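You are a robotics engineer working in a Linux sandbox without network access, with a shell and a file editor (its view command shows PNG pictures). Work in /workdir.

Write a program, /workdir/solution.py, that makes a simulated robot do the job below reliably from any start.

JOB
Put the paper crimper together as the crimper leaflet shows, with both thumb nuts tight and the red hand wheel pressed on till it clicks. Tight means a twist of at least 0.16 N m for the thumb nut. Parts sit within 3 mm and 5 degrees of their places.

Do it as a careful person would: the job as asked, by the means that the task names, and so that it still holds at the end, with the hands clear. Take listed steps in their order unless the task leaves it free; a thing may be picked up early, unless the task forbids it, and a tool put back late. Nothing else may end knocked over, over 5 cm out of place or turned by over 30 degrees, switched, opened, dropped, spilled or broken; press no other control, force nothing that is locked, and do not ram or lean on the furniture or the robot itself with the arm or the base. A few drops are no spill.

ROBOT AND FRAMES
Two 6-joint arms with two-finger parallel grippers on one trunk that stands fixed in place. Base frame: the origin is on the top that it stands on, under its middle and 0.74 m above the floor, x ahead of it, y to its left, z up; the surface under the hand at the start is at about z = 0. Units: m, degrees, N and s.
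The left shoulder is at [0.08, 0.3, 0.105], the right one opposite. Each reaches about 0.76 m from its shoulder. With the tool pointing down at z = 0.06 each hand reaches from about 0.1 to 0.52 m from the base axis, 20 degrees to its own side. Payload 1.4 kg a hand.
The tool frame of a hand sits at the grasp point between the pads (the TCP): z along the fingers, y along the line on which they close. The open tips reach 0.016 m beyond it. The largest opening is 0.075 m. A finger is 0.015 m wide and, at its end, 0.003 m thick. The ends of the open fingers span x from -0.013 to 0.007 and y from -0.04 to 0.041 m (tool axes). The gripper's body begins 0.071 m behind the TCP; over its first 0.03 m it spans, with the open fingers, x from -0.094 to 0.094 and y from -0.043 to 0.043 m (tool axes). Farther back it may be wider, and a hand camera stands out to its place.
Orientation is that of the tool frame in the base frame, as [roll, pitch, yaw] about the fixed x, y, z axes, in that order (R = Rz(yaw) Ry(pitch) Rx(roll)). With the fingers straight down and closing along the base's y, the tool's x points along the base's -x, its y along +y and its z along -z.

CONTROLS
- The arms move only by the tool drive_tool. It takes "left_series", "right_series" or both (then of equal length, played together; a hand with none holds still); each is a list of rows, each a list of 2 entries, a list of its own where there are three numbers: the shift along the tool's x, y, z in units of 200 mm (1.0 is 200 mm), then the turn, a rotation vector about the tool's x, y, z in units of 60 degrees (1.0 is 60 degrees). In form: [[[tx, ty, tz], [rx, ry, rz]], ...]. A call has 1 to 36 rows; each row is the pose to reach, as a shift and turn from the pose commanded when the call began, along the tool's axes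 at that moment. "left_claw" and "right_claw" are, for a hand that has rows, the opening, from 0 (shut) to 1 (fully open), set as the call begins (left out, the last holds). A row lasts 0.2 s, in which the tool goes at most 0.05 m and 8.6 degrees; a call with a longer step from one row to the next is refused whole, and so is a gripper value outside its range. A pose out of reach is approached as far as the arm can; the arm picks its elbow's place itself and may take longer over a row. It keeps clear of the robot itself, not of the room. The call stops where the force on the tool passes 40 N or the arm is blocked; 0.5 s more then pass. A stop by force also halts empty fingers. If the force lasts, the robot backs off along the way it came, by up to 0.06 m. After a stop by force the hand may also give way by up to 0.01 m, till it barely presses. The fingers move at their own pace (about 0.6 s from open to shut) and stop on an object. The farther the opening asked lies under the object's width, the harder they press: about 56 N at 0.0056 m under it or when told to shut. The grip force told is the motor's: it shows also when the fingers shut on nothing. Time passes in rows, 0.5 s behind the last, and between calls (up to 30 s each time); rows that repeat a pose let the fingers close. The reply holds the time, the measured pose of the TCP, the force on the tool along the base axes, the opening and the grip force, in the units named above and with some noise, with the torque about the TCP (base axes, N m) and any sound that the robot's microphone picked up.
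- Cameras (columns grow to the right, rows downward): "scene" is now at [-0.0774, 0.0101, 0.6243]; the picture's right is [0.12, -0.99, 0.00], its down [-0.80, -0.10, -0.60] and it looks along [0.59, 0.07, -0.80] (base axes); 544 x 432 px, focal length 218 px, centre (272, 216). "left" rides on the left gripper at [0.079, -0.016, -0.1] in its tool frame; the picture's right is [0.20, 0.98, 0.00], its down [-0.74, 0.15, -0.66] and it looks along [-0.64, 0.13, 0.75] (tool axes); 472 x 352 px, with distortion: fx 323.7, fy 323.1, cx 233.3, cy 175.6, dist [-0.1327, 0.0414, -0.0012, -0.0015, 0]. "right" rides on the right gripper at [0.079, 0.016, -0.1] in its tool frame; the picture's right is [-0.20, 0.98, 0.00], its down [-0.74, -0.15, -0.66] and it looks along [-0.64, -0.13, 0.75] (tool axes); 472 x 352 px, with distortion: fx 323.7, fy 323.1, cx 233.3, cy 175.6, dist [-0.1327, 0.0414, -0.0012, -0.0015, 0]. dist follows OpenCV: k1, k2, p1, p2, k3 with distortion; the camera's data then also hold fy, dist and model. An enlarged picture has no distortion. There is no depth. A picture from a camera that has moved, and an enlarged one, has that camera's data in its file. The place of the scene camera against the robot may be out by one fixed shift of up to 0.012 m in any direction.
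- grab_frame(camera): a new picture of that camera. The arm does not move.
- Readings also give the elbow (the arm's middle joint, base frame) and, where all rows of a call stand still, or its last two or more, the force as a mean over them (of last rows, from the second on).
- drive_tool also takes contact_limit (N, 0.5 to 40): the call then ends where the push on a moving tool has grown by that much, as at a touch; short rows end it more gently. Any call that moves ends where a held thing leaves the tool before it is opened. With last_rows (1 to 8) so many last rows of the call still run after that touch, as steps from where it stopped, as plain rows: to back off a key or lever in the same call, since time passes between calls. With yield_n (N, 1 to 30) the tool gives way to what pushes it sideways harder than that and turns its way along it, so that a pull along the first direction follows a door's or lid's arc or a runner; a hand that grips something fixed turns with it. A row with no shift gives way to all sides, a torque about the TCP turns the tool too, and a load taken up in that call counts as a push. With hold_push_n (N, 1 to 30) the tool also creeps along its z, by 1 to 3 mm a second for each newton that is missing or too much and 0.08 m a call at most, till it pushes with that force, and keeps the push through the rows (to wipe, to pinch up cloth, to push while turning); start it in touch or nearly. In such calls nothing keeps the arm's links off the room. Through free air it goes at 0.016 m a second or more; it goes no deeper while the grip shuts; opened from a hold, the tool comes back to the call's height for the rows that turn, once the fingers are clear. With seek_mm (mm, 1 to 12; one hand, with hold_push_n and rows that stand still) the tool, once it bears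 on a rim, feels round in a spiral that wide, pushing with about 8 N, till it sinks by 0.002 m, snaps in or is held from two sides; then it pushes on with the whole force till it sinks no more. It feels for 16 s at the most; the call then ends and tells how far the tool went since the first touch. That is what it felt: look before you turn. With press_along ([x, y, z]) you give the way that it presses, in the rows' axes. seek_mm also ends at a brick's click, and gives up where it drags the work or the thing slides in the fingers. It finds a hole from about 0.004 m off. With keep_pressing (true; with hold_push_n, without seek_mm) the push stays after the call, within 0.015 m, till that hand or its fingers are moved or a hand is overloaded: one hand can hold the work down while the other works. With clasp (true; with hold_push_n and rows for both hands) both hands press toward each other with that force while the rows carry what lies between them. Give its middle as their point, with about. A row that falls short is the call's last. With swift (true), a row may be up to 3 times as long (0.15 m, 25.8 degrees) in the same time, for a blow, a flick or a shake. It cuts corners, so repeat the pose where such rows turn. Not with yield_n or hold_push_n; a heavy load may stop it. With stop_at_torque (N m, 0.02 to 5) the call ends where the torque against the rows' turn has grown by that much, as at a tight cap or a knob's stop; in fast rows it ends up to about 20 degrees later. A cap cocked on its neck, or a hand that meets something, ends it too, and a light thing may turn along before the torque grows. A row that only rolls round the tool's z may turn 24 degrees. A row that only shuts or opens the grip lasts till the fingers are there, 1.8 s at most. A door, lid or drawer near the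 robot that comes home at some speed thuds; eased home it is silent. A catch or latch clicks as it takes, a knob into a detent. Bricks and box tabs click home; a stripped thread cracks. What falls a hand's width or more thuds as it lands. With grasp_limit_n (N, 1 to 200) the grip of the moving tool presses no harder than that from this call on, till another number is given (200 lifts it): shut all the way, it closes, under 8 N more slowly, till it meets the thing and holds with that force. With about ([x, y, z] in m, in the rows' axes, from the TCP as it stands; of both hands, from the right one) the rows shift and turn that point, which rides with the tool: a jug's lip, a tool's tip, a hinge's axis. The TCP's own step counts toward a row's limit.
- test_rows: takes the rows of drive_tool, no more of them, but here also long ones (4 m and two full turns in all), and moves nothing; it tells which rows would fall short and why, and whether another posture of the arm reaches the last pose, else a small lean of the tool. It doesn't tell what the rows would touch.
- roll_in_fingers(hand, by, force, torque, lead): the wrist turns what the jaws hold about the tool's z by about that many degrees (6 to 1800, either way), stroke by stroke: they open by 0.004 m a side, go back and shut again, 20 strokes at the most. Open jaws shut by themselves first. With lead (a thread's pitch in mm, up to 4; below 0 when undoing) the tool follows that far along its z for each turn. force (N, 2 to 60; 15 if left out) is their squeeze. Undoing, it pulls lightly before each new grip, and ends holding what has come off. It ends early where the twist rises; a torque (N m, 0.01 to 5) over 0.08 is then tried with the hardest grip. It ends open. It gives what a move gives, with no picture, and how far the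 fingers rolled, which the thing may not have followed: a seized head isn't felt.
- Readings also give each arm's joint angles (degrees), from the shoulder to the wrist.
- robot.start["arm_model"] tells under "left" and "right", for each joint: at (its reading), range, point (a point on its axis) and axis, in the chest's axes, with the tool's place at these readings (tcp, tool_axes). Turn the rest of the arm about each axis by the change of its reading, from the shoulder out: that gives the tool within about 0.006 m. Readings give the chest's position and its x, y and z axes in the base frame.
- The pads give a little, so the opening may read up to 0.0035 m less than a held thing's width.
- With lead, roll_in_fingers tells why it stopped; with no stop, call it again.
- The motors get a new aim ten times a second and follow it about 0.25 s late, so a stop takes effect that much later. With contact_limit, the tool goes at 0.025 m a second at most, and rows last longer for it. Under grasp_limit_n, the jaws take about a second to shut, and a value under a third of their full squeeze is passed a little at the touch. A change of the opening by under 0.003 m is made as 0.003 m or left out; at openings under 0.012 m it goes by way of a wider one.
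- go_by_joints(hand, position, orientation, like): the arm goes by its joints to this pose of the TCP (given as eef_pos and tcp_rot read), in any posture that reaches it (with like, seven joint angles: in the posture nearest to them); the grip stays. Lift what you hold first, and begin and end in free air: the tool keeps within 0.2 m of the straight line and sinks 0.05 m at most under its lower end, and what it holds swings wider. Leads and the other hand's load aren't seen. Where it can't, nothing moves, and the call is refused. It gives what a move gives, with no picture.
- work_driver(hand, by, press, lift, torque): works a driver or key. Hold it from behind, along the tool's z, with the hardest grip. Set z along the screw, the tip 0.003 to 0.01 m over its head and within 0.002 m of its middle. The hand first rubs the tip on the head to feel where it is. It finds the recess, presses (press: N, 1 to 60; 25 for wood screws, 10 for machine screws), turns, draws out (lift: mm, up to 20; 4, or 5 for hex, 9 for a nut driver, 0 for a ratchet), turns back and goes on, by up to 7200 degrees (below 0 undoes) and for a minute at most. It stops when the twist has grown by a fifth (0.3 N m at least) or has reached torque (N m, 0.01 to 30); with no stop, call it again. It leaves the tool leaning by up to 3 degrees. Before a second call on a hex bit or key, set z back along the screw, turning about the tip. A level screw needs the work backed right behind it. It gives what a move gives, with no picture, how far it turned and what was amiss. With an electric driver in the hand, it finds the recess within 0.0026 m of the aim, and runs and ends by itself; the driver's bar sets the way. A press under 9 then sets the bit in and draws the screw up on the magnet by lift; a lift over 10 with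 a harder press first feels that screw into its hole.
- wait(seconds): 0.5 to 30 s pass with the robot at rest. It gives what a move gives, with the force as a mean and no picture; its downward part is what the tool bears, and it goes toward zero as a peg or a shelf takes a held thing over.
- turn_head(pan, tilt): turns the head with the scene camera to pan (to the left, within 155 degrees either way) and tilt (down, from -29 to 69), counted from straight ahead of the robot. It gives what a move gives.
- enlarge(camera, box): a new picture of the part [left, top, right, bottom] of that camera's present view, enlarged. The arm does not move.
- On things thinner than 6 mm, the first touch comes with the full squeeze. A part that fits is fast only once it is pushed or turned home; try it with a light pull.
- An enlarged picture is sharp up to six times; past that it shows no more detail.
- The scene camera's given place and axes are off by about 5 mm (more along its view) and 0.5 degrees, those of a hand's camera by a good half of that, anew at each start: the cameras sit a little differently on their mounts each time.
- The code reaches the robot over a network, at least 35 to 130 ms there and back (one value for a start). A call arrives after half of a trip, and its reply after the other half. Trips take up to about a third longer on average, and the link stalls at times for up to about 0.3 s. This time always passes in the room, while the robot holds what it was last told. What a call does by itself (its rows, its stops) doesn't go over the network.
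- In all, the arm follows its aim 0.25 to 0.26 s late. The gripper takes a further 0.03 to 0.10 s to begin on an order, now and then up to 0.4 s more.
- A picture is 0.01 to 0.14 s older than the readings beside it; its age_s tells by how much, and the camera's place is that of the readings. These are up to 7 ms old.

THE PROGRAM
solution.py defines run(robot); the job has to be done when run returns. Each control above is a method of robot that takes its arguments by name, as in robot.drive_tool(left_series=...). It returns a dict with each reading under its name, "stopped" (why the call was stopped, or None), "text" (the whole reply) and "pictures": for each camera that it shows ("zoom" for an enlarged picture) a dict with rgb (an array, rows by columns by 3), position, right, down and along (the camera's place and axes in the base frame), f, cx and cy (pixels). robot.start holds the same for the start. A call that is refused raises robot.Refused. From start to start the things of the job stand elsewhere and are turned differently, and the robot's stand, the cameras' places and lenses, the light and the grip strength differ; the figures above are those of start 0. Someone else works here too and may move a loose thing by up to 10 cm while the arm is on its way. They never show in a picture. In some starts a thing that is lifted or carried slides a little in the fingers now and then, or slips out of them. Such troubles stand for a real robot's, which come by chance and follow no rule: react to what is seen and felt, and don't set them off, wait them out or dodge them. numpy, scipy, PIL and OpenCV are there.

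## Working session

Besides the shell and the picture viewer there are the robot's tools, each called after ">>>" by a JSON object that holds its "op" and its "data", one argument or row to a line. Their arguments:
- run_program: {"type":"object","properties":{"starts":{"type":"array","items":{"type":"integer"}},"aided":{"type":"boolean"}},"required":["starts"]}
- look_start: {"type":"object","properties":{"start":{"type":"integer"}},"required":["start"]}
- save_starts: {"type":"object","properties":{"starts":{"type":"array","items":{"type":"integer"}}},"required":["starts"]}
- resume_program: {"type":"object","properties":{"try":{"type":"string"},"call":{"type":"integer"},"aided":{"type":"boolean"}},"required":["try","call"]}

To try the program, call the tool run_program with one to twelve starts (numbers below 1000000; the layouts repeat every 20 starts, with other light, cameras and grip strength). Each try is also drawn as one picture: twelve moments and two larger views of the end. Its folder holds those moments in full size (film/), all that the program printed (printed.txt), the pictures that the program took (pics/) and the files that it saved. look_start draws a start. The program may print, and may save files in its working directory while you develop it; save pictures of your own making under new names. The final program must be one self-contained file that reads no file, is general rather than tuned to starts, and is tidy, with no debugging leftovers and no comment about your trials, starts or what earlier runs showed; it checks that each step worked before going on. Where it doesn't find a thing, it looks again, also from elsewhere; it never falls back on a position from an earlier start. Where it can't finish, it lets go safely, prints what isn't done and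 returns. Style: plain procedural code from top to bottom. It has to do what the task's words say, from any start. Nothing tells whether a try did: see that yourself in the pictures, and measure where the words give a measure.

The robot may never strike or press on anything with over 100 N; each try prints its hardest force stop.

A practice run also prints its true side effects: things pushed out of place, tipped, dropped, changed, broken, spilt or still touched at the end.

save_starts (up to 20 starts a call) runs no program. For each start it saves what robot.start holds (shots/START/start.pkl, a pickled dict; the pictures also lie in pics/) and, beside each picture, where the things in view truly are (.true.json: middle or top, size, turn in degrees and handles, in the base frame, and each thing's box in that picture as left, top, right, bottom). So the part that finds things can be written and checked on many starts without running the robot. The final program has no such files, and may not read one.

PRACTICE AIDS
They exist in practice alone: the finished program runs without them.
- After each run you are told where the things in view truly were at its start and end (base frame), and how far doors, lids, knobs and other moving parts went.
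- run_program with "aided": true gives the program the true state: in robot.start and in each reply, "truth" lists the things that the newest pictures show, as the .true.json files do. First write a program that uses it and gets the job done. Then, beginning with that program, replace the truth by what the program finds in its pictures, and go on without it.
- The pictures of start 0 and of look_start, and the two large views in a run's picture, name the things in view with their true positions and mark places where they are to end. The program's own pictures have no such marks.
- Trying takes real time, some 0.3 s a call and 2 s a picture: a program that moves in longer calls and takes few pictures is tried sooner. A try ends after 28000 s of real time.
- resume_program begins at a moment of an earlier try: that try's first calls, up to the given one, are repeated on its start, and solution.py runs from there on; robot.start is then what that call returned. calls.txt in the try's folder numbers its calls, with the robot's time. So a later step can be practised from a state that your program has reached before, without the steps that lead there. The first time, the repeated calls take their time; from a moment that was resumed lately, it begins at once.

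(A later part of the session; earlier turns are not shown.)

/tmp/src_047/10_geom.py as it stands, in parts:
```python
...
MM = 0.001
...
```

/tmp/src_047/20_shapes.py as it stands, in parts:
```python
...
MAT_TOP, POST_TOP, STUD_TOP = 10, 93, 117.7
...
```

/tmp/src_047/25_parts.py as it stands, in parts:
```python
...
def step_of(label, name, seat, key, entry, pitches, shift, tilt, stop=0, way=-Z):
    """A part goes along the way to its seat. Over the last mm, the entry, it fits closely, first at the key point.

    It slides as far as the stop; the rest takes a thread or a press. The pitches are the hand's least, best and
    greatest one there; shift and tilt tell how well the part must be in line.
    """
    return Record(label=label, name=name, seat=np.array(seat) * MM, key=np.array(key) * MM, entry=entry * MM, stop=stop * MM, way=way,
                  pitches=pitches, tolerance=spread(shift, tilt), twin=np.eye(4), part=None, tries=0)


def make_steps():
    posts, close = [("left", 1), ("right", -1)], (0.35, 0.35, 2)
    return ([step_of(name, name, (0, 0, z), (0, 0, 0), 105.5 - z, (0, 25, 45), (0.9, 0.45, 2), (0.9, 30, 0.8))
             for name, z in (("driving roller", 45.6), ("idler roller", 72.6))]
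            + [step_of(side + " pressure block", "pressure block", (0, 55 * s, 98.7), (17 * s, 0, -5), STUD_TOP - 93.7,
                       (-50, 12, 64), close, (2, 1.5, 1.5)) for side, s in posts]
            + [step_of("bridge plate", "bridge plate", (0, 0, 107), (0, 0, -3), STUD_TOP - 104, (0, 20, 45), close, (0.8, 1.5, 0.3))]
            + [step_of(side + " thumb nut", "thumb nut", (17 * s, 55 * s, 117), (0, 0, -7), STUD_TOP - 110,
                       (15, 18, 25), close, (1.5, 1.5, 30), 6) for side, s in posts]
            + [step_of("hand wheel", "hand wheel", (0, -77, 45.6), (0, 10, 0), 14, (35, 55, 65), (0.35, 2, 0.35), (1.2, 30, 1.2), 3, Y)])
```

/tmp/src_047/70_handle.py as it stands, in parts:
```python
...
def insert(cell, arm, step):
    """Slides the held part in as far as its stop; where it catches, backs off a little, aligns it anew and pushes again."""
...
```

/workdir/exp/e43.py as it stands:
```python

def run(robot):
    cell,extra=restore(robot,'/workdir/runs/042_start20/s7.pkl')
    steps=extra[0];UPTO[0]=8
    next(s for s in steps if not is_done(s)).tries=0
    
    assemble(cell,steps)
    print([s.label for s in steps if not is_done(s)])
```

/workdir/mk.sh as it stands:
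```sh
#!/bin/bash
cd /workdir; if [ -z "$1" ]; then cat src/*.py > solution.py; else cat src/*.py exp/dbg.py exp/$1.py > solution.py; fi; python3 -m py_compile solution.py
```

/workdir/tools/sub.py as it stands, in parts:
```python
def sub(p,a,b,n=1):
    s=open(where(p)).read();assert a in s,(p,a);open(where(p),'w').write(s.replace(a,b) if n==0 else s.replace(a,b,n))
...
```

```bash
cd /workdir && cat tools/sub.py && awk 'length>130{print FILENAME": "FNR": "length}' src/*.py && cat tools/s.sh && cat exp/dbg.py
```

```text
def sub(p,a,b,n=1):
    s=open(where(p)).read();assert a in s,(p,a);open(where(p),'w').write(s.replace(a,b) if n==0 else s.replace(a,b,n))
def func(p,name,new):
    import re
    s=open(where(p)).read();m=re.search(r'^def %s\(.*?(?=^\S|\Z)'%name,s,re.S|re.M);assert m,name
    old=m.group(0);tail=old[len(old.rstrip('\n')):]
    open(where(p),'w').write(s.replace(old,(new.strip('\n')+tail) if new.strip() else ''))
def where(p): return '/workdir/'+p if '/' in p else '/workdir/src/'+p
src/25_parts.py: 54: 134
src/25_parts.py: 64: 133
src/25_parts.py: 67: 137
#!/bin/bash
# summary of runs: tools/s.sh 026
for d in /workdir/runs/$1*; do echo "## $(basename $d): $(grep '^>>>' $d/log.txt | awk '{printf "%s ", ($(NF-3)=="True"?"":"FAIL") $(NF-2)}')"; grep -E 'False|FAIL|NONE|stage|^   !|hunt' $d/log.txt | grep -vE 'torque grew|^> hunt c[0-9]+ None cpu0' | cut -c1-${2:-150} | head -${3:-12}; done


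import pickle, time
np.set_printoptions(precision=2,suppress=True,linewidth=170)
U=np.r_[[1000]*3,[57.3]*3]
def draw(view,things,others=(),s=1.25):
    im=cv2.resize(np.ascontiguousarray(view.rgb[:,:,::-1]).astype(np.uint8),None,fx=s,fy=s,interpolation=cv2.INTER_CUBIC)
    for th in things:
        l=outline(view,th,others)
        for (u,v),r in zip(l.uv*s,l.rim): im[int(v),int(u)]=(0,0,255) if r else (255,0,0);im[int(v),int(u)-1]=(0,255,255)
    return im
LIMIT=[1e9];PICS=[];NP=[0];LAST=[None];LASTD=[None]
def log(*a):
    print(*a)
def fm(v,n=1): return '['+' '.join(f'%.{n}f'%x for x in v)+']'
_call=call;NC=[0]
def call(cell,control,**k):
    r=_call(cell,control,**k);NC[0]+=1
    if control=='drive_tool': LAST[0]=LASTD[0]=r
    if 'out of reach' in r.get('text',''): log('   ! out of reach',NC[0])
    if control=='go_by_joints': log('   ! restate',NC[0])
    if NC[0]>LIMIT[0]: log('>>>','ABORT',False,'c%d'%NC[0],'real 0');raise SystemExit
    if control=='test_rows' and 'every row' not in r['text']: log('   t',NC[0],r['text'][:200])
    if control=='enlarge':
        p=dict(r['pictures']['zoom']);p['rgb']=cv2.imencode('.jpg',p['rgb'],[1,96,cv2.IMWRITE_JPEG_SAMPLING_FACTOR,cv2.IMWRITE_JPEG_SAMPLING_FACTOR_444])[1];PICS.append(p);del PICS[:-6]
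    if r.get('stopped') or r.get('sound') or 'microphone' in r.get('text','') or 'heard' in r.get('text',''): log('   !',NC[0],control,r.get('stopped'),[l for l in r['text'].split('\n') if 'micro' in l or 'heard' in l or 'sound' in l])
    return r
_photo=photo;VIEWS=[]
def photo(*a):
    v=_photo(*a);VIEWS.append(v);del VIEWS[:-3];return v
import io
FORMS={id(v):k for k,v in list(globals().items()) if isinstance(v,Record)}
FORMS.update({id(f):'%s[%d]'%(n,i) for n in('FINGERS','KNUCKLES') for i,f in enumerate(globals()[n])});FORMS.update({id(f):'PALMS[%d]'%k for k,f in PALMS.items()})
def dumps(cell,x):
    class P(pickle.Pickler):
        def persistent_id(s,o): return 'None' if o is cell.robot or (isinstance(o,Record) and hasattr(o,'chroma')) else FORMS.get(id(o))
    f=io.BytesIO();P(f).dump(x);return f.getvalue()
def loads(b):
    class P(pickle.Unpickler):
        def persistent_load(s,n): return eval(n)
    return P(io.BytesIO(b)).load()
_look=look
def look(cell,arm,part,points,*a):
    T0=true_pose(arm,arm.q);P0=part.frame.pose;t=time.time()
    st=dumps(cell,(cell,arm,part,points,a));del PICS[:]
    ok=_look(cell,arm,part,points,*a);NP[0]+=1;pickle.dump((st,PICS),open('L%03d.pkl'%NP[0],'wb'));o=surroundings(cell)
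    sp=[support([v],[part.thing],o) for v in VIEWS];ss=support(VIEWS[:2],cell.fixture,o)
    W=inverse(cell.stand.pose)@world(part.frame)
    log(' L%d c%d'%(NP[0],NC[0]),part.name[:5],'ok' if ok else 'FAIL','sup',' '.join('%.2f/%d'%x for x in sp+[ss]),'dT',fm(gap(T0,arm.tool.pose)*U),'dP',fm(own_gap(P0,part.frame.pose)*U),'at',fm(gap(np.eye(4),W)*U))
    ims=[draw(v,cell.fixture+[part.thing],o,1.25) for v in VIEWS];h=min(i.shape[0] for i in ims)
    cv2.imwrite('L%03d.jpg'%NP[0],np.hstack([i[(i.shape[0]-h)//2:][:h] for i in ims]))
    return ok
_nudge=nudge
def nudge(cell,arm,key,miss,tol,**k):
    q=arm.q;T=true_pose(arm,q)@key;r=_nudge(cell,arm,key,miss,tol,**k)
    log('   n',fm(miss*U),'got',fm(own_gap(T,true_pose(arm,arm.q)@key)*U),'dq',fm((arm.q-q)/DEG));return r
_slide=slide
def slide(cell,arm,T,*a,**k):
    T0=true_pose(arm,arm.q);r=_slide(cell,arm,T,*a,**k)
    log('   s',fm(gap(T0,T)[:3]*1e3),'short',fm(gap(arm.tool.pose,T)*U),'F',fm(LASTD[0][arm.name+'_ft_force'],0),'' if r else 'NOT','w %.1f'%(arm.opening*1e3));return r
def keep(cell,name,*extra):
    open(name+'.pkl','wb').write(dumps(cell,(cell,NC[0],NP[0],extra)));log('== kept',name,'at call',NC[0])
def restore(robot,path):
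    cell,NC[0],NP[0],extra=loads(open(path,'rb').read());cell.robot=robot;cell.trunk=cell.room[-1]
    for p,n in zip(cell.parts,make_parts()): p.grips,p.rests,p.twins,p.tilts=n.grips,n.rests,n.twins,n.tilts
    return cell,extra
import sys
def trace(name,show=lambda *a,**k:''):
    f=globals()[name]
    def g(*a,**k):
        t=time.process_time();r=f(*a,**k)
        log('>',name,'c%d'%NC[0],show(r,*a,**k),'cpu%.0f'%(time.process_time()-t));return r
    globals()[name]=g
hp=lambda T:'%.0f/%.0f'%(np.arctan2(-T[0,1],T[1,1])/DEG,np.arctan2(-T[2,0],-T[2,2])/DEG)
rel=lambda cell,T:fm(gap(np.eye(4),inverse(cell.stand.pose)@T)*U,0)
def wayfm(w,cell,step,*a):
    if not w: return step.label+' NONE'
    return '%s %s %s c%.1f w%.0f %s>%s op %.0f %.0f from %s'%(step.label,'direct' if w.direct else 'stage'+rel(cell,w.goal),w.arm.name,w.cost,w.grip.width*1e3,hp(w.start@w.take.twin@w.grip.pose),hp(w.goal@w.put.twin@w.grip.pose),(w.take.opening-w.grip.width)*1e3,(w.put.opening-w.grip.width)*1e3,rel(cell,w.start))
if 'attempt' in globals():
    for n in('find_board','learn_mount','locate_hand','calibrate','take','lay_down','free_hand','insert','screw','press','brace','check_seat','stroke','shows_at','stroke_ends','hunt'): trace(n,lambda r,*a,**k:r)
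    trace('choose',wayfm)
    trace('search',lambda r,cell,part,*a:'%s %s %s'%(part.name,part.known,rel(cell,part.frame.pose)))
    trace('twist',lambda r,cell,arm,step,hold,h,to,*a,**k:'h%.1f to %.0f lag %.1f %s M%s F%s w%.1f'%(h*1e3,to,r,'STOP' if LAST[0]['stopped'] else '',fm(LAST[0][arm.name+'_wrist_torque'],2),fm(LAST[0][arm.name+'_ft_force'],0),arm.opening*1e3))
    _search=search
    def search(cell,part,view,arm=None,least=SURE):
        pickle.dump((dumps(cell,(cell,part,arm,least)),NC[0]),open('F%04d.pkl'%NC[0],'wb'));return _search(cell,part,view,arm,least)
    _best_pose=best_pose
    def best_pose(view,part,place,others):
        r=_best_pose(view,part,place,others);log('   b c%d %.2f'%(NC[0],r),fm(gap(np.eye(4),part.frame.pose)*U,0));return r
    _travel=travel
    def travel(cell,arm,goal,*a,**k):
        r=_travel(cell,arm,goal,*a,**k)
        if not r: log('> travel FAILED',arm.name,rel(cell,goal))
        return r
    _attempt=attempt;STEPS=[None];T0=[0];UPTO=[8]
    def attempt(cell,step):
        k=[s.label for s in make_steps()].index(step.label)
        if k>=UPTO[0]: return False
        if step.tries==1: keep(cell,'s%d'%k,STEPS[0]);T0[0]=time.time();LIMIT[0]=NC[0]+600
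        elif step.tries<6: keep(cell,'s%d_%d'%(k,step.tries),STEPS[0])
        r=_attempt(cell,step)
        if not r or is_done(step): log('>>>',step.label,r,'c%d'%NC[0],'real %.0f'%(time.time()-T0[0]))
        return r
    _review=review
    def review(cell,steps,view):
        STEPS[0]=steps;d=[s for s in steps if is_done(s)][-2:]
        t=' '.join('%s %.2f/%d'%(s.name[:5],*support([view],[s.part.thing],surroundings(cell))) for s in d)
        _review(cell,steps,view);log('> review',t,all(map(is_done,d)),'stand',fm(gap(cell.board.pose,cell.stand.pose)*U))
    _print=print;LOG=[None]
    def log(*a):
        if LOG[0] is None: LOG[0]=open('log.txt','w',buffering=1)
        _print(*a,file=LOG[0])
        if a[0]=='>>>' and not a[2]: _print(*a)
```

```bash
cd /workdir && python3 - <<'E'
import sys; sys.path.insert(0,'tools')
from sub import *
sub('25_parts.py','''    return Record(label=label, name=name, seat=np.array(seat) * MM, key=np.array(key) * MM, entry=entry * MM, stop=stop * MM, way=way,
                  pitches=pitches, tolerance''','''    return Record(label=label, name=name, seat=np.array(seat) * MM, key=np.array(key) * MM, entry=entry * MM, stop=stop * MM,
                  way=way, pitches=pitches, tolerance''')
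sub('25_parts.py','''            + [step_of("bridge plate", "bridge plate", (0, 0, 107), (0, 0, -3), STUD_TOP - 104, (0, 20, 45), close, (0.8, 1.5, 0.3))]''',
'''            + [step_of("bridge plate", "bridge plate", (0, 0, 107), (0, 0, -3), STUD_TOP - 104,
                       (0, 20, 45), close, (0.8, 1.5, 0.3))]''')
sub('25_parts.py','''            + [step_of("hand wheel", "hand wheel", (0, -77, 45.6), (0, 10, 0), 14, (35, 55, 65), (0.35, 2, 0.35), (1.2, 30, 1.2), 3, Y)])''',
'''            + [step_of("hand wheel", "hand wheel", (0, -77, 45.6), (0, 10, 0), 14,
                       (35, 55, 65), (0.35, 2, 0.35), (1.2, 30, 1.2), 3, Y)])''')
E
awk 'length>130{print FILENAME": "FNR": "length}' src/*.py; ./mk.sh e0
```

```text
(no output)
```

>>> {"op": "run_program", "data": {
  "starts": [40,44,45,46,47,48,49,50]
}}

```text
start 40: the program ran to its end; ended at 1020 s after 897 calls; force stops 0; side effects: none; picture: runs/048_start40/film.png
truly, at the start (base frame, m): driving roller middle [0.265, 0.14, 0.024], turned 10.0 degrees; idler roller middle [0.327, 0.146, 0.024], turned -5.0 degrees; pressure block middle [0.225, -0.196, 0.023], turned -56.0 degrees; pressure block middle [0.231, -0.116, 0.023], turned 3.0 degrees; bridge plate middle [0.363, -0.236, 0.023], turned -90.0 degrees; thumb nut middle [0.446, -0.154, 0.017], turned -83.0 degrees; thumb nut middle [0.392, -0.035, 0.017], turned -144.0 degrees; hand wheel middle [0.404, 0.136, 0.03], turned -180.0 degrees; crimper project board middle [0.337, -0.05, 0.014], turned -90.0 degrees; crimper stand middle [0.305, -0.05, 0.064], turned -90.0 degrees; crimper leaflet middle [0.589, -0.053, 0.133], turned -87.0 degrees; purple scrapbook album middle [0.617, 0.525, 0.048],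 turned -95.0 degrees; grey scrapbook album middle [0.617, 0.525, 0.016], turned -87.0 degrees; red twine spool middle [0.677, -0.58, 0.04], turned 90.0 degrees; green twine spool middle [0.637, -0.66, 0.04], turned 90.0 degrees
truly, at the end (base frame, m): driving roller middle [0.305, -0.059, 0.046], turned 180.0 degrees; idler roller middle [0.305, -0.049, 0.073], turned 0.0 degrees; pressure block middle [0.305, -0.104, 0.091], turned 90.0 degrees; pressure block middle [0.305, 0.005, 0.091], turned -90.0 degrees; bridge plate middle [0.306, -0.049, 0.107], turned -90.0 degrees; thumb nut middle [0.322, 0.005, 0.117], turned -79.0 degrees; thumb nut middle [0.288, -0.105, 0.117], turned 129.0 degrees; hand wheel middle [0.305, -0.126, 0.046], turned 180.0 degrees; purple scrapbook album middle [0.617, 0.525, 0.048], turned -95.0 degrees; grey scrapbook album middle [0.617, 0.525, 0.016], turned -87.0 degrees; crimper stand middle [0.305, -0.05, 0.064], turned -90.0 degrees; crimper project board middle [0.337, -0.05, 0.014], turned -90.0 degrees; red twine spool middle [0.677, -0.58, 0.04], turned 90.0 degrees; green twine spool middle [0.637, -0.66, 0.04], turned 90.0 degrees
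The crimper is put together.

start 44: the program ran to its end; ended at 1172 s after 1054 calls; force stops 0; side effects: none; picture: runs/048_start44/film.png
truly, at the start (base frame, m): driving roller middle [0.265, 0.19, 0.024], turned 11.0 degrees; idler roller middle [0.327, 0.196, 0.024], turned -5.0 degrees; pressure block middle [0.202, -0.122, 0.013], turned 131.0 degrees; pressure block middle [0.246, -0.201, 0.024], turned -144.0 degrees; bridge plate middle [0.363, -0.186, 0.023], turned -90.0 degrees; thumb nut middle [0.446, 0.046, 0.017], turned -80.0 degrees; thumb nut middle [0.434, -0.156, 0.017], turned -99.0 degrees; hand wheel middle [0.404, 0.186, 0.03], turned -180.0 degrees; crimper leaflet middle [0.584, 0.051, 0.133], turned -92.0 degrees; crimper stand middle [0.305, 0.0, 0.064], turned -90.0 degrees; crimper project board middle [0.337, 0.0, 0.014], turned -90.0 degrees; purple scrapbook album middle [0.617, 0.575, 0.048], turned -95.0 degrees; grey scrapbook album middle [0.617, 0.575, 0.016], turned -87.0 degrees; red twine spool middle [0.677, -0.53, 0.04], turned 90.0 degrees; green twine spool middle [0.637, -0.61, 0.04], turned 90.0 degrees
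truly, at the end (base frame, m): driving roller middle [0.305, -0.009, 0.046], turned 179.0 degrees; idler roller middle [0.305, 0.001, 0.073], turned 179.0 degrees; pressure block middle [0.305, -0.055, 0.091], turned 90.0 degrees; pressure block middle [0.306, 0.055, 0.091], turned -91.0 degrees; bridge plate middle [0.306, 0.0, 0.107], turned -90.0 degrees; thumb nut middle [0.322, 0.055, 0.117], turned -138.0 degrees; thumb nut middle [0.288, -0.055, 0.117], turned -119.0 degrees; hand wheel middle [0.304, -0.076, 0.046], turned 179.0 degrees; purple scrapbook album middle [0.617, 0.575, 0.048], turned -95.0 degrees; grey scrapbook album middle [0.617, 0.575, 0.016], turned -87.0 degrees; green twine spool middle [0.637, -0.61, 0.04], turned 90.0 degrees; red twine spool middle [0.677, -0.53, 0.04], turned 90.0 degrees; crimper stand middle [0.305, 0.0, 0.064], turned -90.0 degrees; crimper project board middle [0.337, 0.0, 0.014], turned -90.0 degrees
The crimper is put together.

start 45: the program ran to its end; ended at 325 s after 333 calls; force stops 0; side effects: none; picture: runs/048_start45/film.png
truly, at the start (base frame, m): driving roller middle [0.265, 0.09, 0.024], turned 9.0 degrees; idler roller middle [0.327, 0.096, 0.024], turned -6.0 degrees; pressure block middle [0.228, -0.243, 0.023], turned -66.0 degrees; pressure block middle [0.223, -0.054, 0.023], turned 135.0 degrees; bridge plate middle [0.363, -0.286, 0.023], turned -90.0 degrees; thumb nut middle [0.453, -0.115, 0.017], turned -97.0 degrees; thumb nut middle [0.421, -0.32, 0.017], turned 134.0 degrees; hand wheel middle [0.404, 0.086, 0.03], turned -180.0 degrees; crimper leaflet middle [0.588, -0.18, 0.133], turned -88.0 degrees; crimper project board middle [0.337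, -0.1, 0.014], turned -90.0 degrees; crimper stand middle [0.305, -0.1, 0.064], turned -90.0 degrees; purple scrapbook album middle [0.617, 0.475, 0.048], turned -95.0 degrees; grey scrapbook album middle [0.617, 0.475, 0.016], turned -87.0 degrees; red twine spool middle [0.677, -0.63, 0.04], turned 90.0 degrees
truly, at the end (base frame, m): driving roller middle [0.305, -0.109, 0.046], turned 0.0 degrees; idler roller middle [0.305, -0.099, 0.073], turned 0.0 degrees; pressure block middle [0.218, -0.248, 0.019], turned -78.0 degrees; pressure block middle [0.305, -0.046, 0.091], turned 90.0 degrees; bridge plate middle [0.363, -0.286, 0.023], turned -90.0 degrees; thumb nut middle [0.453, -0.115, 0.017], turned -97.0 degrees; thumb nut middle [0.421, -0.32, 0.017], turned 134.0 degrees; hand wheel middle [0.404, 0.086, 0.03], turned -180.0 degrees; crimper stand middle [0.305, -0.1, 0.064], turned -90.0 degrees; crimper project board middle [0.337, -0.1, 0.014], turned -90.0 degrees; purple scrapbook album middle [0.617, 0.475, 0.048], turned -95.0 degrees; grey scrapbook album middle [0.617, 0.475, 0.016], turned -87.0 degrees; crimper leaflet middle [0.588, -0.18, 0.133], turned -88.0 degrees
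>>> right pressure block False c333 real 68
Not done: right pressure block, bridge plate, left thumb nut, right thumb nut, hand wheel.

start 46: the program ran to its end; ended at 1052 s after 938 calls; force stops 1, the hardest at 40 N; side effects: none; picture: runs/048_start46/film.png
truly, at the start (base frame, m): driving roller middle [0.265, 0.19, 0.024], turned 9.0 degrees; idler roller middle [0.327, 0.196, 0.024], turned -7.0 degrees; pressure block middle [0.219, -0.056, 0.023], turned 91.0 degrees; pressure block middle [0.184, -0.109, 0.007], turned -163.0 degrees; bridge plate middle [0.363, -0.186, 0.023], turned -90.0 degrees; thumb nut middle [0.385, -0.075, 0.017], turned 121.0 degrees; thumb nut middle [0.388, 0.049, 0.017], turned -95.0 degrees; hand wheel middle [0.404, 0.186, 0.03], turned -180.0 degrees; crimper stand middle [0.305, 0.0, 0.064], turned -90.0 degrees; crimper project board middle [0.337, 0.0, 0.014], turned -90.0 degrees; crimper leaflet middle [0.586, -0.014, 0.133], turned -87.0 degrees; purple scrapbook album middle [0.617, 0.575, 0.048], turned -95.0 degrees; grey scrapbook album middle [0.617, 0.575, 0.016], turned -87.0 degrees; red twine spool middle [0.677, -0.53, 0.04], turned 90.0 degrees; green twine spool middle [0.637, -0.61, 0.04], turned 90.0 degrees
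truly, at the end (base frame, m): driving roller middle [0.303, -0.009, 0.046], turned 178.0 degrees; idler roller middle [0.303, 0.0, 0.073], turned -2.0 degrees; pressure block middle [0.305, 0.054, 0.091], turned 88.0 degrees; pressure block middle [0.302, -0.054, 0.091], turned 89.0 degrees; bridge plate middle [0.304, -0.001, 0.107], turned -92.0 degrees; thumb nut middle [0.322, 0.054, 0.117], turned 109.0 degrees; thumb nut middle [0.285, -0.055, 0.117], turned 180.0 degrees; hand wheel middle [0.301, -0.077, 0.046], turned 178.0 degrees; purple scrapbook album middle [0.617, 0.575, 0.048], turned -95.0 degrees; grey scrapbook album middle [0.617, 0.575, 0.016], turned -87.0 degrees; green twine spool middle [0.637, -0.61, 0.04], turned 90.0 degrees; red twine spool middle [0.677, -0.53, 0.04], turned 90.0 degrees; crimper stand middle [0.304, 0.0, 0.064], turned -91.0 degrees; crimper project board middle [0.337, 0.0, 0.014], turned -90.0 degrees
The crimper is put together.

start 47: the program ran to its end; ended at 1143 s after 1086 calls; force stops 0; side effects: none; picture: runs/048_start47/film.png
truly, at the start (base frame, m): driving roller middle [0.265, 0.19, 0.024], turned 12.0 degrees; idler roller middle [0.327, 0.196, 0.024], turned -4.0 degrees; pressure block middle [0.22, -0.171, 0.023], turned -99.0 degrees; pressure block middle [0.307, -0.152, 0.023], turned 146.0 degrees; bridge plate middle [0.363, -0.186, 0.023], turned -90.0 degrees; thumb nut middle [0.417, -0.193, 0.017], turned -167.0 degrees; thumb nut middle [0.434, 0.027, 0.017], turned -147.0 degrees; hand wheel middle [0.404, 0.186, 0.03], turned -180.0 degrees; crimper leaflet middle [0.59, 0.065, 0.133], turned -90.0 degrees; crimper stand middle [0.305, 0.0, 0.064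], turned -90.0 degrees; crimper project board middle [0.337, 0.0, 0.014], turned -90.0 degrees; purple scrapbook album middle [0.617, 0.575, 0.048], turned -95.0 degrees; grey scrapbook album middle [0.617, 0.575, 0.016], turned -87.0 degrees; red twine spool middle [0.677, -0.53, 0.04], turned 90.0 degrees; green twine spool middle [0.637, -0.61, 0.04], turned 90.0 degrees
truly, at the end (base frame, m): driving roller middle [0.303, -0.009, 0.046], turned 179.0 degrees; idler roller middle [0.304, 0.001, 0.073], turned 179.0 degrees; pressure block middle [0.303, -0.054, 0.091], turned -91.0 degrees; pressure block middle [0.305, 0.055, 0.091], turned 89.0 degrees; bridge plate middle [0.305, 0.001, 0.107], turned -91.0 degrees; thumb nut middle [0.322, 0.055, 0.117], turned -177.0 degrees; thumb nut middle [0.286, -0.054, 0.117], turned 134.0 degrees; hand wheel middle [0.302, -0.076, 0.046], turned 179.0 degrees; purple scrapbook album middle [0.617, 0.575, 0.048], turned -95.0 degrees; grey scrapbook album middle [0.617, 0.575, 0.016], turned -87.0 degrees; green twine spool middle [0.637, -0.61, 0.04], turned 90.0 degrees; red twine spool middle [0.677, -0.53, 0.04], turned 90.0 degrees; crimper stand middle [0.304, 0.0, 0.064], turned -91.0 degrees; crimper project board middle [0.337, 0.0, 0.014], turned -90.0 degrees
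The crimper is put together.

start 48: the program ran to its end; ended at 1187 s after 1080 calls; force stops 0; side effects: none; picture: runs/048_start48/film.png
truly, at the start (base frame, m): driving roller middle [0.265, 0.19, 0.024], turned 10.0 degrees; idler roller middle [0.327, 0.196, 0.024], turned -5.0 degrees; pressure block middle [0.227, -0.156, 0.023], turned -17.0 degrees; pressure block middle [0.224, -0.071, 0.023], turned 29.0 degrees; bridge plate middle [0.363, -0.186, 0.023], turned -90.0 degrees; thumb nut middle [0.446, -0.114, 0.017], turned 22.0 degrees; thumb nut middle [0.438, -0.008, 0.017], turned 16.0 degrees; hand wheel middle [0.404, 0.186, 0.03], turned -180.0 degrees; crimper stand middle [0.305, 0.0, 0.064], turned -90.0 degrees; crimper project board middle [0.337, 0.0, 0.014], turned -90.0 degrees; crimper leaflet middle [0.589, 0.005, 0.133], turned -89.0 degrees; purple scrapbook album middle [0.617, 0.575, 0.048], turned -95.0 degrees; grey scrapbook album middle [0.617, 0.575, 0.016], turned -87.0 degrees; red twine spool middle [0.677, -0.53, 0.04], turned 90.0 degrees
truly, at the end (base frame, m): driving roller middle [0.305, -0.009, 0.046], turned 180.0 degrees; idler roller middle [0.305, 0.001, 0.073], turned 180.0 degrees; pressure block middle [0.305, -0.056, 0.091], turned -90.0 degrees; pressure block middle [0.306, 0.055, 0.091], turned 90.0 degrees; bridge plate middle [0.305, 0.0, 0.107], turned -90.0 degrees; thumb nut middle [0.288, -0.055, 0.117], turned -24.0 degrees; thumb nut middle [0.322, 0.055, 0.117], turned -16.0 degrees; hand wheel middle [0.305, -0.076, 0.046], turned 180.0 degrees; purple scrapbook album middle [0.617, 0.575, 0.048], turned -95.0 degrees; grey scrapbook album middle [0.617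, 0.575, 0.016], turned -87.0 degrees; green twine spool middle [0.637, -0.61, 0.04], turned 90.0 degrees; red twine spool middle [0.677, -0.53, 0.04], turned 90.0 degrees; crimper stand middle [0.305, 0.0, 0.064], turned -90.0 degrees; crimper project board middle [0.337, 0.0, 0.014], turned -90.0 degrees
The crimper is put together.

start 49: the program ran to its end; ended at 1295 s after 1297 calls; force stops 0; side effects: none; picture: runs/048_start49/film.png
truly, at the start (base frame, m): driving roller middle [0.265, 0.19, 0.024], turned 10.0 degrees; idler roller middle [0.327, 0.196, 0.024], turned -8.0 degrees; pressure block middle [0.202, 0.003, 0.013], turned 4.0 degrees; pressure block middle [0.203, -0.225, 0.013], turned -76.0 degrees; bridge plate middle [0.363, -0.186, 0.023], turned -90.0 degrees; thumb nut middle [0.403, -0.034, 0.017], turned -38.0 degrees; thumb nut middle [0.451, -0.218, 0.017], turned -9.0 degrees; hand wheel middle [0.404, 0.186, 0.03], turned -180.0 degrees; crimper stand middle [0.305, 0.0, 0.064], turned -90.0 degrees; crimper project board middle [0.337, 0.0, 0.014], turned -90.0 degrees; crimper leaflet middle [0.59, 0.023, 0.133], turned -90.0 degrees; purple scrapbook album middle [0.617, 0.575, 0.048], turned -95.0 degrees; grey scrapbook album middle [0.617, 0.575, 0.016], turned -87.0 degrees; red twine spool middle [0.677, -0.53, 0.04], turned 90.0 degrees; green twine spool middle [0.637, -0.61, 0.04], turned 90.0 degrees
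truly, at the end (base frame, m): driving roller middle [0.304, -0.009, 0.046], turned -1.0 degrees; idler roller middle [0.304, 0.001, 0.073], turned -1.0 degrees; pressure block middle [0.305, 0.055, 0.091], turned 89.0 degrees; pressure block middle [0.303, -0.055, 0.091], turned -92.0 degrees; bridge plate middle [0.304, 0.0, 0.107], turned -91.0 degrees; thumb nut middle [0.286, -0.055, 0.117], turned -79.0 degrees; thumb nut middle [0.322, 0.055, 0.117], turned 1.0 degrees; hand wheel middle [0.303, -0.076, 0.046], turned -1.0 degrees; purple scrapbook album middle [0.617, 0.575, 0.048], turned -95.0 degrees; grey scrapbook album middle [0.617, 0.575, 0.016], turned -87.0 degrees; green twine spool middle [0.637, -0.61, 0.04], turned 90.0 degrees; red twine spool middle [0.677, -0.53, 0.04], turned 90.0 degrees; crimper stand middle [0.304, 0.0, 0.064], turned -91.0 degrees; crimper project board middle [0.337, 0.0, 0.014], turned -90.0 degrees
The crimper is put together.

start 50: the program ran to its end; ended at 1203 s after 1070 calls; force stops 0; side effects: none; picture: runs/048_start50/film.png
truly, at the start (base frame, m): driving roller middle [0.265, 0.09, 0.024], turned 11.0 degrees; idler roller middle [0.327, 0.096, 0.024], turned -6.0 degrees; pressure block middle [0.191, -0.22, 0.012], turned 65.0 degrees; pressure block middle [0.284, -0.283, 0.022], turned 152.0 degrees; bridge plate middle [0.363, -0.286, 0.023], turned -90.0 degrees; thumb nut middle [0.379, -0.103, 0.017], turned 48.0 degrees; thumb nut middle [0.416, -0.166, 0.017], turned -134.0 degrees; hand wheel middle [0.404, 0.086, 0.03], turned -180.0 degrees; crimper leaflet middle [0.583, -0.176, 0.133], turned -89.0 degrees; crimper project board middle [0.337, -0.1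, 0.014], turned -90.0 degrees; crimper stand middle [0.305, -0.1, 0.064], turned -90.0 degrees; purple scrapbook album middle [0.617, 0.475, 0.048], turned -95.0 degrees; grey scrapbook album middle [0.617, 0.475, 0.016], turned -87.0 degrees; red twine spool middle [0.677, -0.63, 0.04], turned 90.0 degrees
truly, at the end (base frame, m): driving roller middle [0.304, -0.109, 0.046], turned -1.0 degrees; idler roller middle [0.304, -0.099, 0.073], turned -1.0 degrees; pressure block middle [0.303, -0.156, 0.091], turned 89.0 degrees; pressure block middle [0.305, -0.045, 0.091], turned 89.0 degrees; bridge plate middle [0.305, -0.1, 0.107], turned -91.0 degrees; thumb nut middle [0.286, -0.155, 0.117], turned 79.0 degrees; thumb nut middle [0.322, -0.045, 0.117], turned -179.0 degrees; hand wheel middle [0.303, -0.176, 0.046], turned -1.0 degrees; crimper stand middle [0.304, -0.1, 0.064], turned -91.0 degrees; crimper project board middle [0.337, -0.1, 0.014], turned -90.0 degrees; purple scrapbook album middle [0.617, 0.475, 0.048], turned -95.0 degrees; grey scrapbook album middle [0.617, 0.475, 0.016], turned -87.0 degrees; crimper leaflet middle [0.583, -0.176, 0.133], turned -89.0 degrees
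The crimper is put together.
```

```bash
cd /workdir && tools/s.sh 048 170 20; sed -n '/kept s3 /,$p' runs/048_start45/log.txt | cut -c1-200
```

```text
## 048_start40: c128 c219 c312 c401 c465 c660 c796 c892 
   ! restate 773
   ! 874 drive_tool None ['heard: snap']
## 048_start44: c133 c262 c343 c437 c552 c769 c944 c1049 
> take c274 False cpu1
   ! 1031 drive_tool None ['heard: snap']
## 048_start45: c138 c218 c293 FAILc333 
   ! 324 drive_tool stopped in row 6 (right hand): the held thing left the tool; the commanded pose is now the measured one []
   ! restate 325
> choose c333 right pressure block NONE cpu5
> choose c333 right pressure block NONE cpu6
> choose c333 right pressure block NONE cpu5
> choose c333 right pressure block NONE cpu5
>>> right pressure block False c333 real 68
## 048_start46: c127 c191 c253 c354 c426 c617 c791 c933 
> travel FAILED left [-136 -114 59 -168 -25 -45]
> take c261 False cpu3
> travel FAILED right [-136 -114 59 -168 -25 -45]
> take c270 False cpu3
   ! restate 541
   ! 819 drive_tool stopped in row 4 (right hand): the force on the tool passed its limit at 40 N (the readings are from after the stop); the commanded pose is now the me
   ! restate 820
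   ! 913 drive_tool None ['heard: snap']
## 048_start47: c139 c210 c288 c372 c435 c645 c877 c1081 
> take c222 False cpu1
> take c305 False cpu2
   ! restate 624
   ! restate 695
   ! restate 752
   ! 1064 drive_tool None ['heard: snap']
## 048_start48: c128 c189 c275 c339 c415 c636 c875 c1075 
   ! restate 524
 L53 c647 thumb FAIL sup 0.17/108 0.13/108 0.17/109 0.51/41 dT [0.0 0.0 0.0 0.0 0.0 0.0] dP [0.0 0.0 0.0 0.0 0.0 0.0] at [141.1 -113.3 16.6 0.0 -0.0 0.7]
> locate_hand c648 False cpu0
> take c653 False cpu2
   ! restate 777
   ! 1057 drive_tool None ['heard: snap']
## 048_start49: c151 c220 c292 c367 c439 c674 c876 c1292 
 L42 c450 thumb FAIL sup 0.13/108 0.11/108 0.12/31 0.91/184 dT [0.0 0.0 0.0 0.0 0.0 0.0] dP [0.0 0.0 0.0 0.0 0.0 0.0] at [97.6 -33.9 16.8 0.0 -0.0 -0.1]
> take c456 False cpu3
   ! 1274 drive_tool None ['heard: snap']
## 048_start50: c126 c220 c292 c431 c508 c696 c976 c1065 
> choose c298 right pressure block stage[-51 120 30 0 -0 150] right c6.1 w14 -24/13>150/-25 op 16 16 from [-120 -117 19 -51 11 148] cpu14
   ! restate 636
> choose c701 right thumb nut stage[9 120 17 0 -0 120] right c8.2 w26 60/0>135/0 op 11 16 from [73 -3 17 0 0 -0] cpu31
   ! restate 856
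   ! 1047 drive_tool None ['heard: snap']
== kept s3 at call 299
> choose c299 right pressure block direct right c3.9 w46 -68/15>90/15 op 16 16 from [-79 -143 32 0 0 -158] cpu1
 L25 c305 press ok sup 1.00/230 1.00/230 0.99/230 0.95/210 dT [-2.2 -1.5 0.4 0.1 0.0 -0.1] dP [-0.9 0.8 -1.6 0.2 3.6 2.0] at [-77.1 -143.4 30.0 5.1 0.8 -155.9]
   s [1.9 1.6 -29.4] short [-1.2 -0.8 -0.1 -0.1 0.4 0.1] F [0 -0 -0]  w 62.1
 L26 c310 press ok sup 1.00/230 1.00/230 0.99/225 0.98/247 dT [-0.6 -0.5 -0.3 0.2 -0.0 0.1] dP [-0.0 0.0 -0.0 -0.1 0.5 0.2] at [-77.0 -143.4 30.0 5.7 1.1 -155.7]
   s [-0.7 -0.4 -13.8] short [0.6 0.9 1.5 0.2 -0.5 -0.4] F [2 -2 -2]  w 62.1
 L27 c315 press ok sup 1.00/230 1.00/230 0.98/229 0.99/252 dT [-0.5 -0.5 -0.4 0.2 0.1 -0.1] dP [0.1 0.1 -0.1 0.2 0.1 0.2] at [-77.1 -143.6 29.8 5.9 0.9 -155.5]
   n [0.3 1.5 -1.8 -0.5 -0.4 0.2] got [-1.1 2.4 -3.7 -1.4 -0.1 0.7] dq [0.1 -1.4 -0.1 0.0 0.0 0.5]
   n [1.4 -0.9 1.9 0.9 -0.3 -0.6] got [1.0 -1.5 3.2 1.3 0.1 -0.2] dq [0.3 1.4 -0.0 -0.0 -0.0 0.2]
   n [0.3 0.5 -1.3 -0.4 -0.4 -0.3] got [0.2 0.3 -1.3 -0.5 -0.0 -0.0] dq [0.2 -0.6 0.1 0.1 0.0 -0.1]
> take c322 True cpu3
   ! 324 drive_tool stopped in row 6 (right hand): the held thing left the tool; the commanded pose is now the measured one []
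   ! restate 325
   s [0.0 0.0 40.0] short [-0.5 -0.7 0.2 -0.1 0.4 -0.4] F [1 -0 -1] NOT w 0.0
> free_hand c326 None cpu0
> review idler 0.99/109 press 0.99/166 True stand [0.6 0.1 0.0 -0.0 0.0 -0.1]
== kept s3_2 at call 331
   b c333 0.90 [216 -243 23 89 9 -144]
> search c333 pressure block True [-94 -150 23 89 9 -144] cpu2
> choose c333 right pressure block NONE cpu5
> hunt c333 None cpu0
> choose c333 right pressure block NONE cpu6
> choose c333 right pressure block NONE cpu5
> hunt c333 None cpu0
> choose c333 right pressure block NONE cpu5
>>> right pressure block False c333 real 68
```

View /workdir/runs/048_start45/film.png

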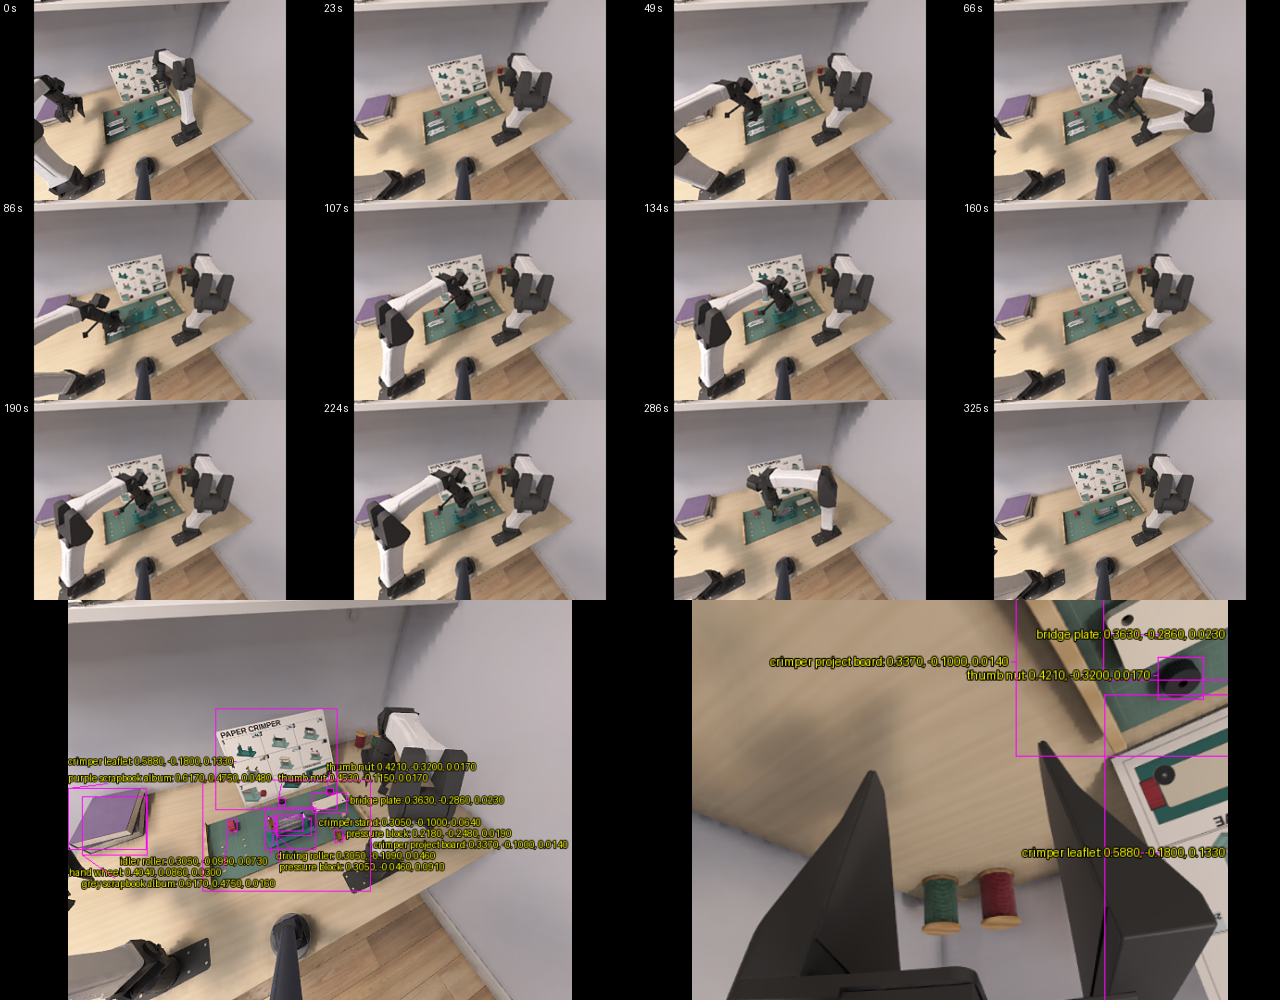

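```bash
cd /workdir && cat tools/dev.py tools/plan_test.py tools/drop_test.py tools/res.sh; ls runs/048_start45 | head -80; ls runs/048_start45/pics | tail -5
```

```text
import sys,pickle,glob,time
for _f in sorted(glob.glob('/workdir/src/[1-8]*.py')): exec(compile(open(_f).read(),_f,'exec'))
np.set_printoptions(precision=2,suppress=True,linewidth=170)
U=np.r_[[1000]*3,[57.3]*3]
def toolpose(rd,h): return pose(rd[h+'_eef_pos'],Rotation.from_euler('xyz',rd[h+'_tcp_rot'],degrees=True).as_matrix())
def draw(view,things,others=(),s=1.25):
    im=cv2.resize(np.ascontiguousarray(view.rgb[:,:,::-1]).astype(np.uint8),None,fx=s,fy=s,interpolation=cv2.INTER_CUBIC)
    for th in things:
        l=outline(view,th,others)
        for (u,v),r in zip(l.uv*s,l.rim): im[int(v),int(u)]=(0,0,255) if r else (255,0,0);im[int(v),int(u)-1]=(0,255,255)
    return im
def tile(ims,cols,out='/workdir/view/a.png'):
    h=max(i.shape[0] for i in ims);w=max(i.shape[1] for i in ims);r=(len(ims)+cols-1)//cols
    M=np.zeros((h*r,w*cols,3),np.uint8)
    for k,i in enumerate(ims): M[k//cols*h:k//cols*h+i.shape[0],k%cols*w:k%cols*w+i.shape[1]]=i
    cv2.imwrite(out,M)
import json
class Mosaic:
    """fake robot: enlarge from a 6x mosaic"""
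    def __init__(s,n):
        s.cell,M,s.full=pickle.load(open(f'/workdir/runs/010_start{n}/mosaic.pkl','rb'))
        f=s.full;s.big=cv2.resize(f['rgb'],None,fx=6,fy=6,interpolation=cv2.INTER_CUBIC);s.n=0
        for b,p in M:
            k=6*f['f']/p['f'];A=np.array([[k,0,6*f['cx']-k*p['cx']+.5*k-.5],[0,k,6*f['cy']-k*p['cy']+.5*k-.5]])
            w=cv2.warpAffine(p['rgb'],A,s.big.shape[1::-1],flags=cv2.INTER_CUBIC);m=cv2.erode(cv2.warpAffine(np.ones(p['rgb'].shape[:2],np.uint8),A,s.big.shape[1::-1]),np.ones((7,7)))>0
            s.big[m]=w[m]
        c=s.cell;c.robot=s;c.clicked=False;c.parts=make_parts();c.board=frame(c.stand.pose);c.fixture=[(form,c.stand) for form in (STAND,MAT,STUDS,RAILS,PEGS)]
        for a in c.arms: a.touching=False;a.snags=[]
        pass;c.room=[(form,c.stand) for form in (RISERS,BOARD,TABLE,LEAFLET)]+c.room[-1:]
        s.truth=json.load(open(glob.glob(f'/workdir/shots/{n}/pics/*scene.true.json')[0]))['things']
    def enlarge(s,camera,box):
        s.n+=1;p=dict(s.full);k=544/(box[2]-box[0]);c=s.big[6*box[1]:6*box[3],6*box[0]:6*box[2]]
        p['rgb']=cv2.resize(c,None,fx=k/6,fy=k/6,interpolation=cv2.INTER_AREA if k<6 else cv2.INTER_CUBIC);p['f']*=k;p['cx']=(p['cx']-box[0])*k;p['cy']=(p['cy']-box[1])*k
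        return {'pictures':{'zoom':p}}
import io
def loads(b):
    class P(pickle.Unpickler):
        def persistent_load(s,n): return eval(n)
    x=P(io.BytesIO(b)).load();x[0].clicked=False;x[0].trunk=x[0].room[-1]
    for a in x[0].arms: a.snags=[];a.astray=False
    return x
def fm(v,n=1): return '['+' '.join(f'%.{n}f'%x for x in v)+']'
VIEWS=[];_photo=photo
def photo(*a):
    v=_photo(*a);VIEWS.append(v);del VIEWS[:-3];return v
class Replay:
    def __init__(s,pics): s.pics=list(pics)
    def enlarge(s,**k):
        p=dict(s.pics.pop(0));p['rgb']=cv2.imdecode(p['rgb'],1);return {'pictures':{'zoom':p}}
def relook(d,k):
    st,pics=pickle.load(open(f'/workdir/runs/{d}/L{k:03d}.pkl','rb'));cell,arm,part,points,a=loads(st);cell.robot=Replay(pics)
    T0=true_pose(arm,arm.q);P0=part.frame.pose;ok=look(cell,arm,part,points,*a);o=surroundings(cell)
    sp=[support([v],[part.thing],o) for v in VIEWS]+[support(VIEWS[:2],cell.fixture,o)];W=inverse(cell.stand.pose)@world(part.frame)
    print(d[-7:],k,part.name[:5],'ok' if ok else 'FAIL',' '.join('%.2f/%d'%x for x in sp),'dT',fm(gap(T0,arm.tool.pose)*U),'dP',fm(own_gap(P0,part.frame.pose)*U),'at',fm(gap(np.eye(4),W)*U))
    return cell,arm,part
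import sys;sys.path.insert(0,'/workdir/tools')
from dev import *
cell0,_,_,_=loads(open('/workdir/runs/013_start18/s0.pkl','rb').read())
def test(n):
    m=Mosaic(n);cell=m.cell;cell.room.insert(0,(CHOCKS,cell.stand));cell.room[-1]=(TRUNK,frame(np.eye(4)));cell.stand.parent=None
    for a in cell.arms: a.errors[6:9]=np.r_[cell.stand.pose[:2,3],0]-np.r_[[t for t in m.truth if t['name']=='crimper stand'][0]['centre'][:2],0]
    survey(cell);scan(cell,cell.parts);o=''
    for step in make_steps()[:int(__import__("os").environ.get("N",4))]:
        parts=[p for p in cell.parts if p.name==step.name and p.known and not p.placed]
        for k in range(4):
            t=time.time();way=choose(cell,step,parts)
            if not way: o+='\n  %d %s NONE %d'%(n,step.label,len(parts));break
            A=world(way.part.frame)@way.take.twin@way.grip.pose;B=way.goal@way.put.twin@way.grip.pose
            hp=lambda T:'%.0f/%.0f'%(np.arctan2(-T[0,1],T[1,1])/DEG,np.arctan2(-T[2,0],-T[2,2])/DEG)
            o+='\n  %d %-12s %s c%.1f w%.0f %s>%s op %.0f %.0f t%.0f'%(n,step.label[:12],way.arm.name[0],way.cost,way.grip.width*1e3,hp(A),hp(B),(way.take.opening-way.grip.width)*1e3,(way.put.opening-way.grip.width)*1e3,time.time()-t)
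            way.part.frame.pose=way.goal
            if way.direct: way.part.placed=True;break
            o+=' stage '+fm(carry(inverse(cell.stand.pose),way.goal[:3,3])*1e3,0)
    return o
if __name__=='__main__':
    from multiprocessing import Pool
    print(''.join(Pool(2).map(test,[int(a) for a in sys.argv[1:]])))
import sys;sys.path.insert(0,'/workdir/tools')
from dev import *
hp=lambda T:'%.0f/%.0f'%(np.arctan2(-T[0,1],T[1,1])/DEG,np.arctan2(-T[2,0],-T[2,2])/DEG)
def test(job):
    si,ri,seed=job;rng=np.random.default_rng(seed*100+si*10+ri)
    cell,_,_,_=loads(open('/workdir/runs/026_start0/s%d.pkl'%min(si,6),'rb').read())
    for p,n in zip(cell.parts,make_parts()): p.grips,p.rests,p.twins=n.grips,n.rests,n.twins
    step=make_steps()[si];part=[p for p in cell.parts if p.name==step.name and not p.placed][0];part.known=True
    while True:
        xy=np.array([rng.uniform(-150,140),rng.uniform(-220,220),0])*MM;on=-93<xy[0]/MM
        part.frame.pose=resting(part,turn(Z,rng.uniform(0,360))@part.rests[ri],carry(cell.board.pose,xy)*[1,1,0]+on*.01*Z)
        if distance([(part.form,frame(shifted(part.frame.pose,.002*Z)))],obstacles(cell,part))>.001: break
    o='%-8s r%d %s'%(step.name[-8:],ri,fm(xy[:2]*1e3,0))
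    for k in range(4):
        t=time.time();way=choose(cell,step,[part])
        if not way: return o+' NONE t%.0f\n'%(time.time()-t)
        o+=' | %s c%.0f w%.0f %s>%s t%.0f'%(way.arm.name[0],way.cost,way.grip.width*1e3,hp(way.start@way.take.twin@way.grip.pose),hp(way.goal@way.put.twin@way.grip.pose),time.time()-t)
        if way.direct: return o+'\n'
        R=way.goal[:3,:3];u=R[2];best=min(part.rests,key=lambda r:angle(r[2],u));R=spin(np.cross(R@best[2],Z)/max(np.linalg.norm(np.cross(R@best[2],Z)),1e-9)*angle(R@best[2],Z)*DEG)@R
        part.frame.pose=resting(part,R,way.goal[:3,3]+(part.form.corners@way.goal[2,:3]).min()*Z)
    return o+' LOOP\n'
if __name__=='__main__':
    from multiprocessing import Pool
    jobs=[(int(a[0]),int(a[1]),s) for a in sys.argv[2:] for s in range(int(sys.argv[1]))]
    for o in Pool(2).imap(test,jobs): print(o,end='',flush=True)
#!/bin/bash
# tools/res.sh RUN sK [upto] : build a solution that resumes there
cd /workdir; cat > exp/e43.py <<EOT

def run(robot):
    cell,extra=restore(robot,'/workdir/runs/$1/$2.pkl')
    steps=extra[0];UPTO[0]=${3:-8}
    next(s for s in steps if not is_done(s)).tries=0
    $4
    assemble(cell,steps)
    print([s.label for s in steps if not is_done(s)])
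EOT
./mk.sh e43; grep "== kept $2 " runs/$1/log.txt
F0015.pkl
F0016.pkl
F0017.pkl
F0018.pkl
F0019.pkl
F0020.pkl
F0021.pkl
F0022.pkl
F0332.pkl
L001.jpg
L001.pkl
L002.jpg
L002.pkl
L003.jpg
L003.pkl
L004.jpg
L004.pkl
L005.jpg
L005.pkl
L006.jpg
L006.pkl
L007.jpg
L007.pkl
L008.jpg
L008.pkl
L009.jpg
L009.pkl
L010.jpg
L010.pkl
L011.jpg
L011.pkl
L012.jpg
L012.pkl
L013.jpg
L013.pkl
L014.jpg
L014.pkl
L015.jpg
L015.pkl
L016.jpg
L016.pkl
L017.jpg
L017.pkl
L018.jpg
L018.pkl
L019.jpg
L019.pkl
L020.jpg
L020.pkl
L021.jpg
L021.pkl
L022.jpg
L022.pkl
L023.jpg
L023.pkl
L024.jpg
L024.pkl
L025.jpg
L025.pkl
L026.jpg
L026.pkl
L027.jpg
L027.pkl
calls.txt
film
film.png
log.txt
pics
printed.txt
s0.pkl
s1.pkl
s2.pkl
s3.pkl
s3_2.pkl
solution.py
366_zoom.png
367_zoom.json
367_zoom.png
368_zoom.json
368_zoom.png
```

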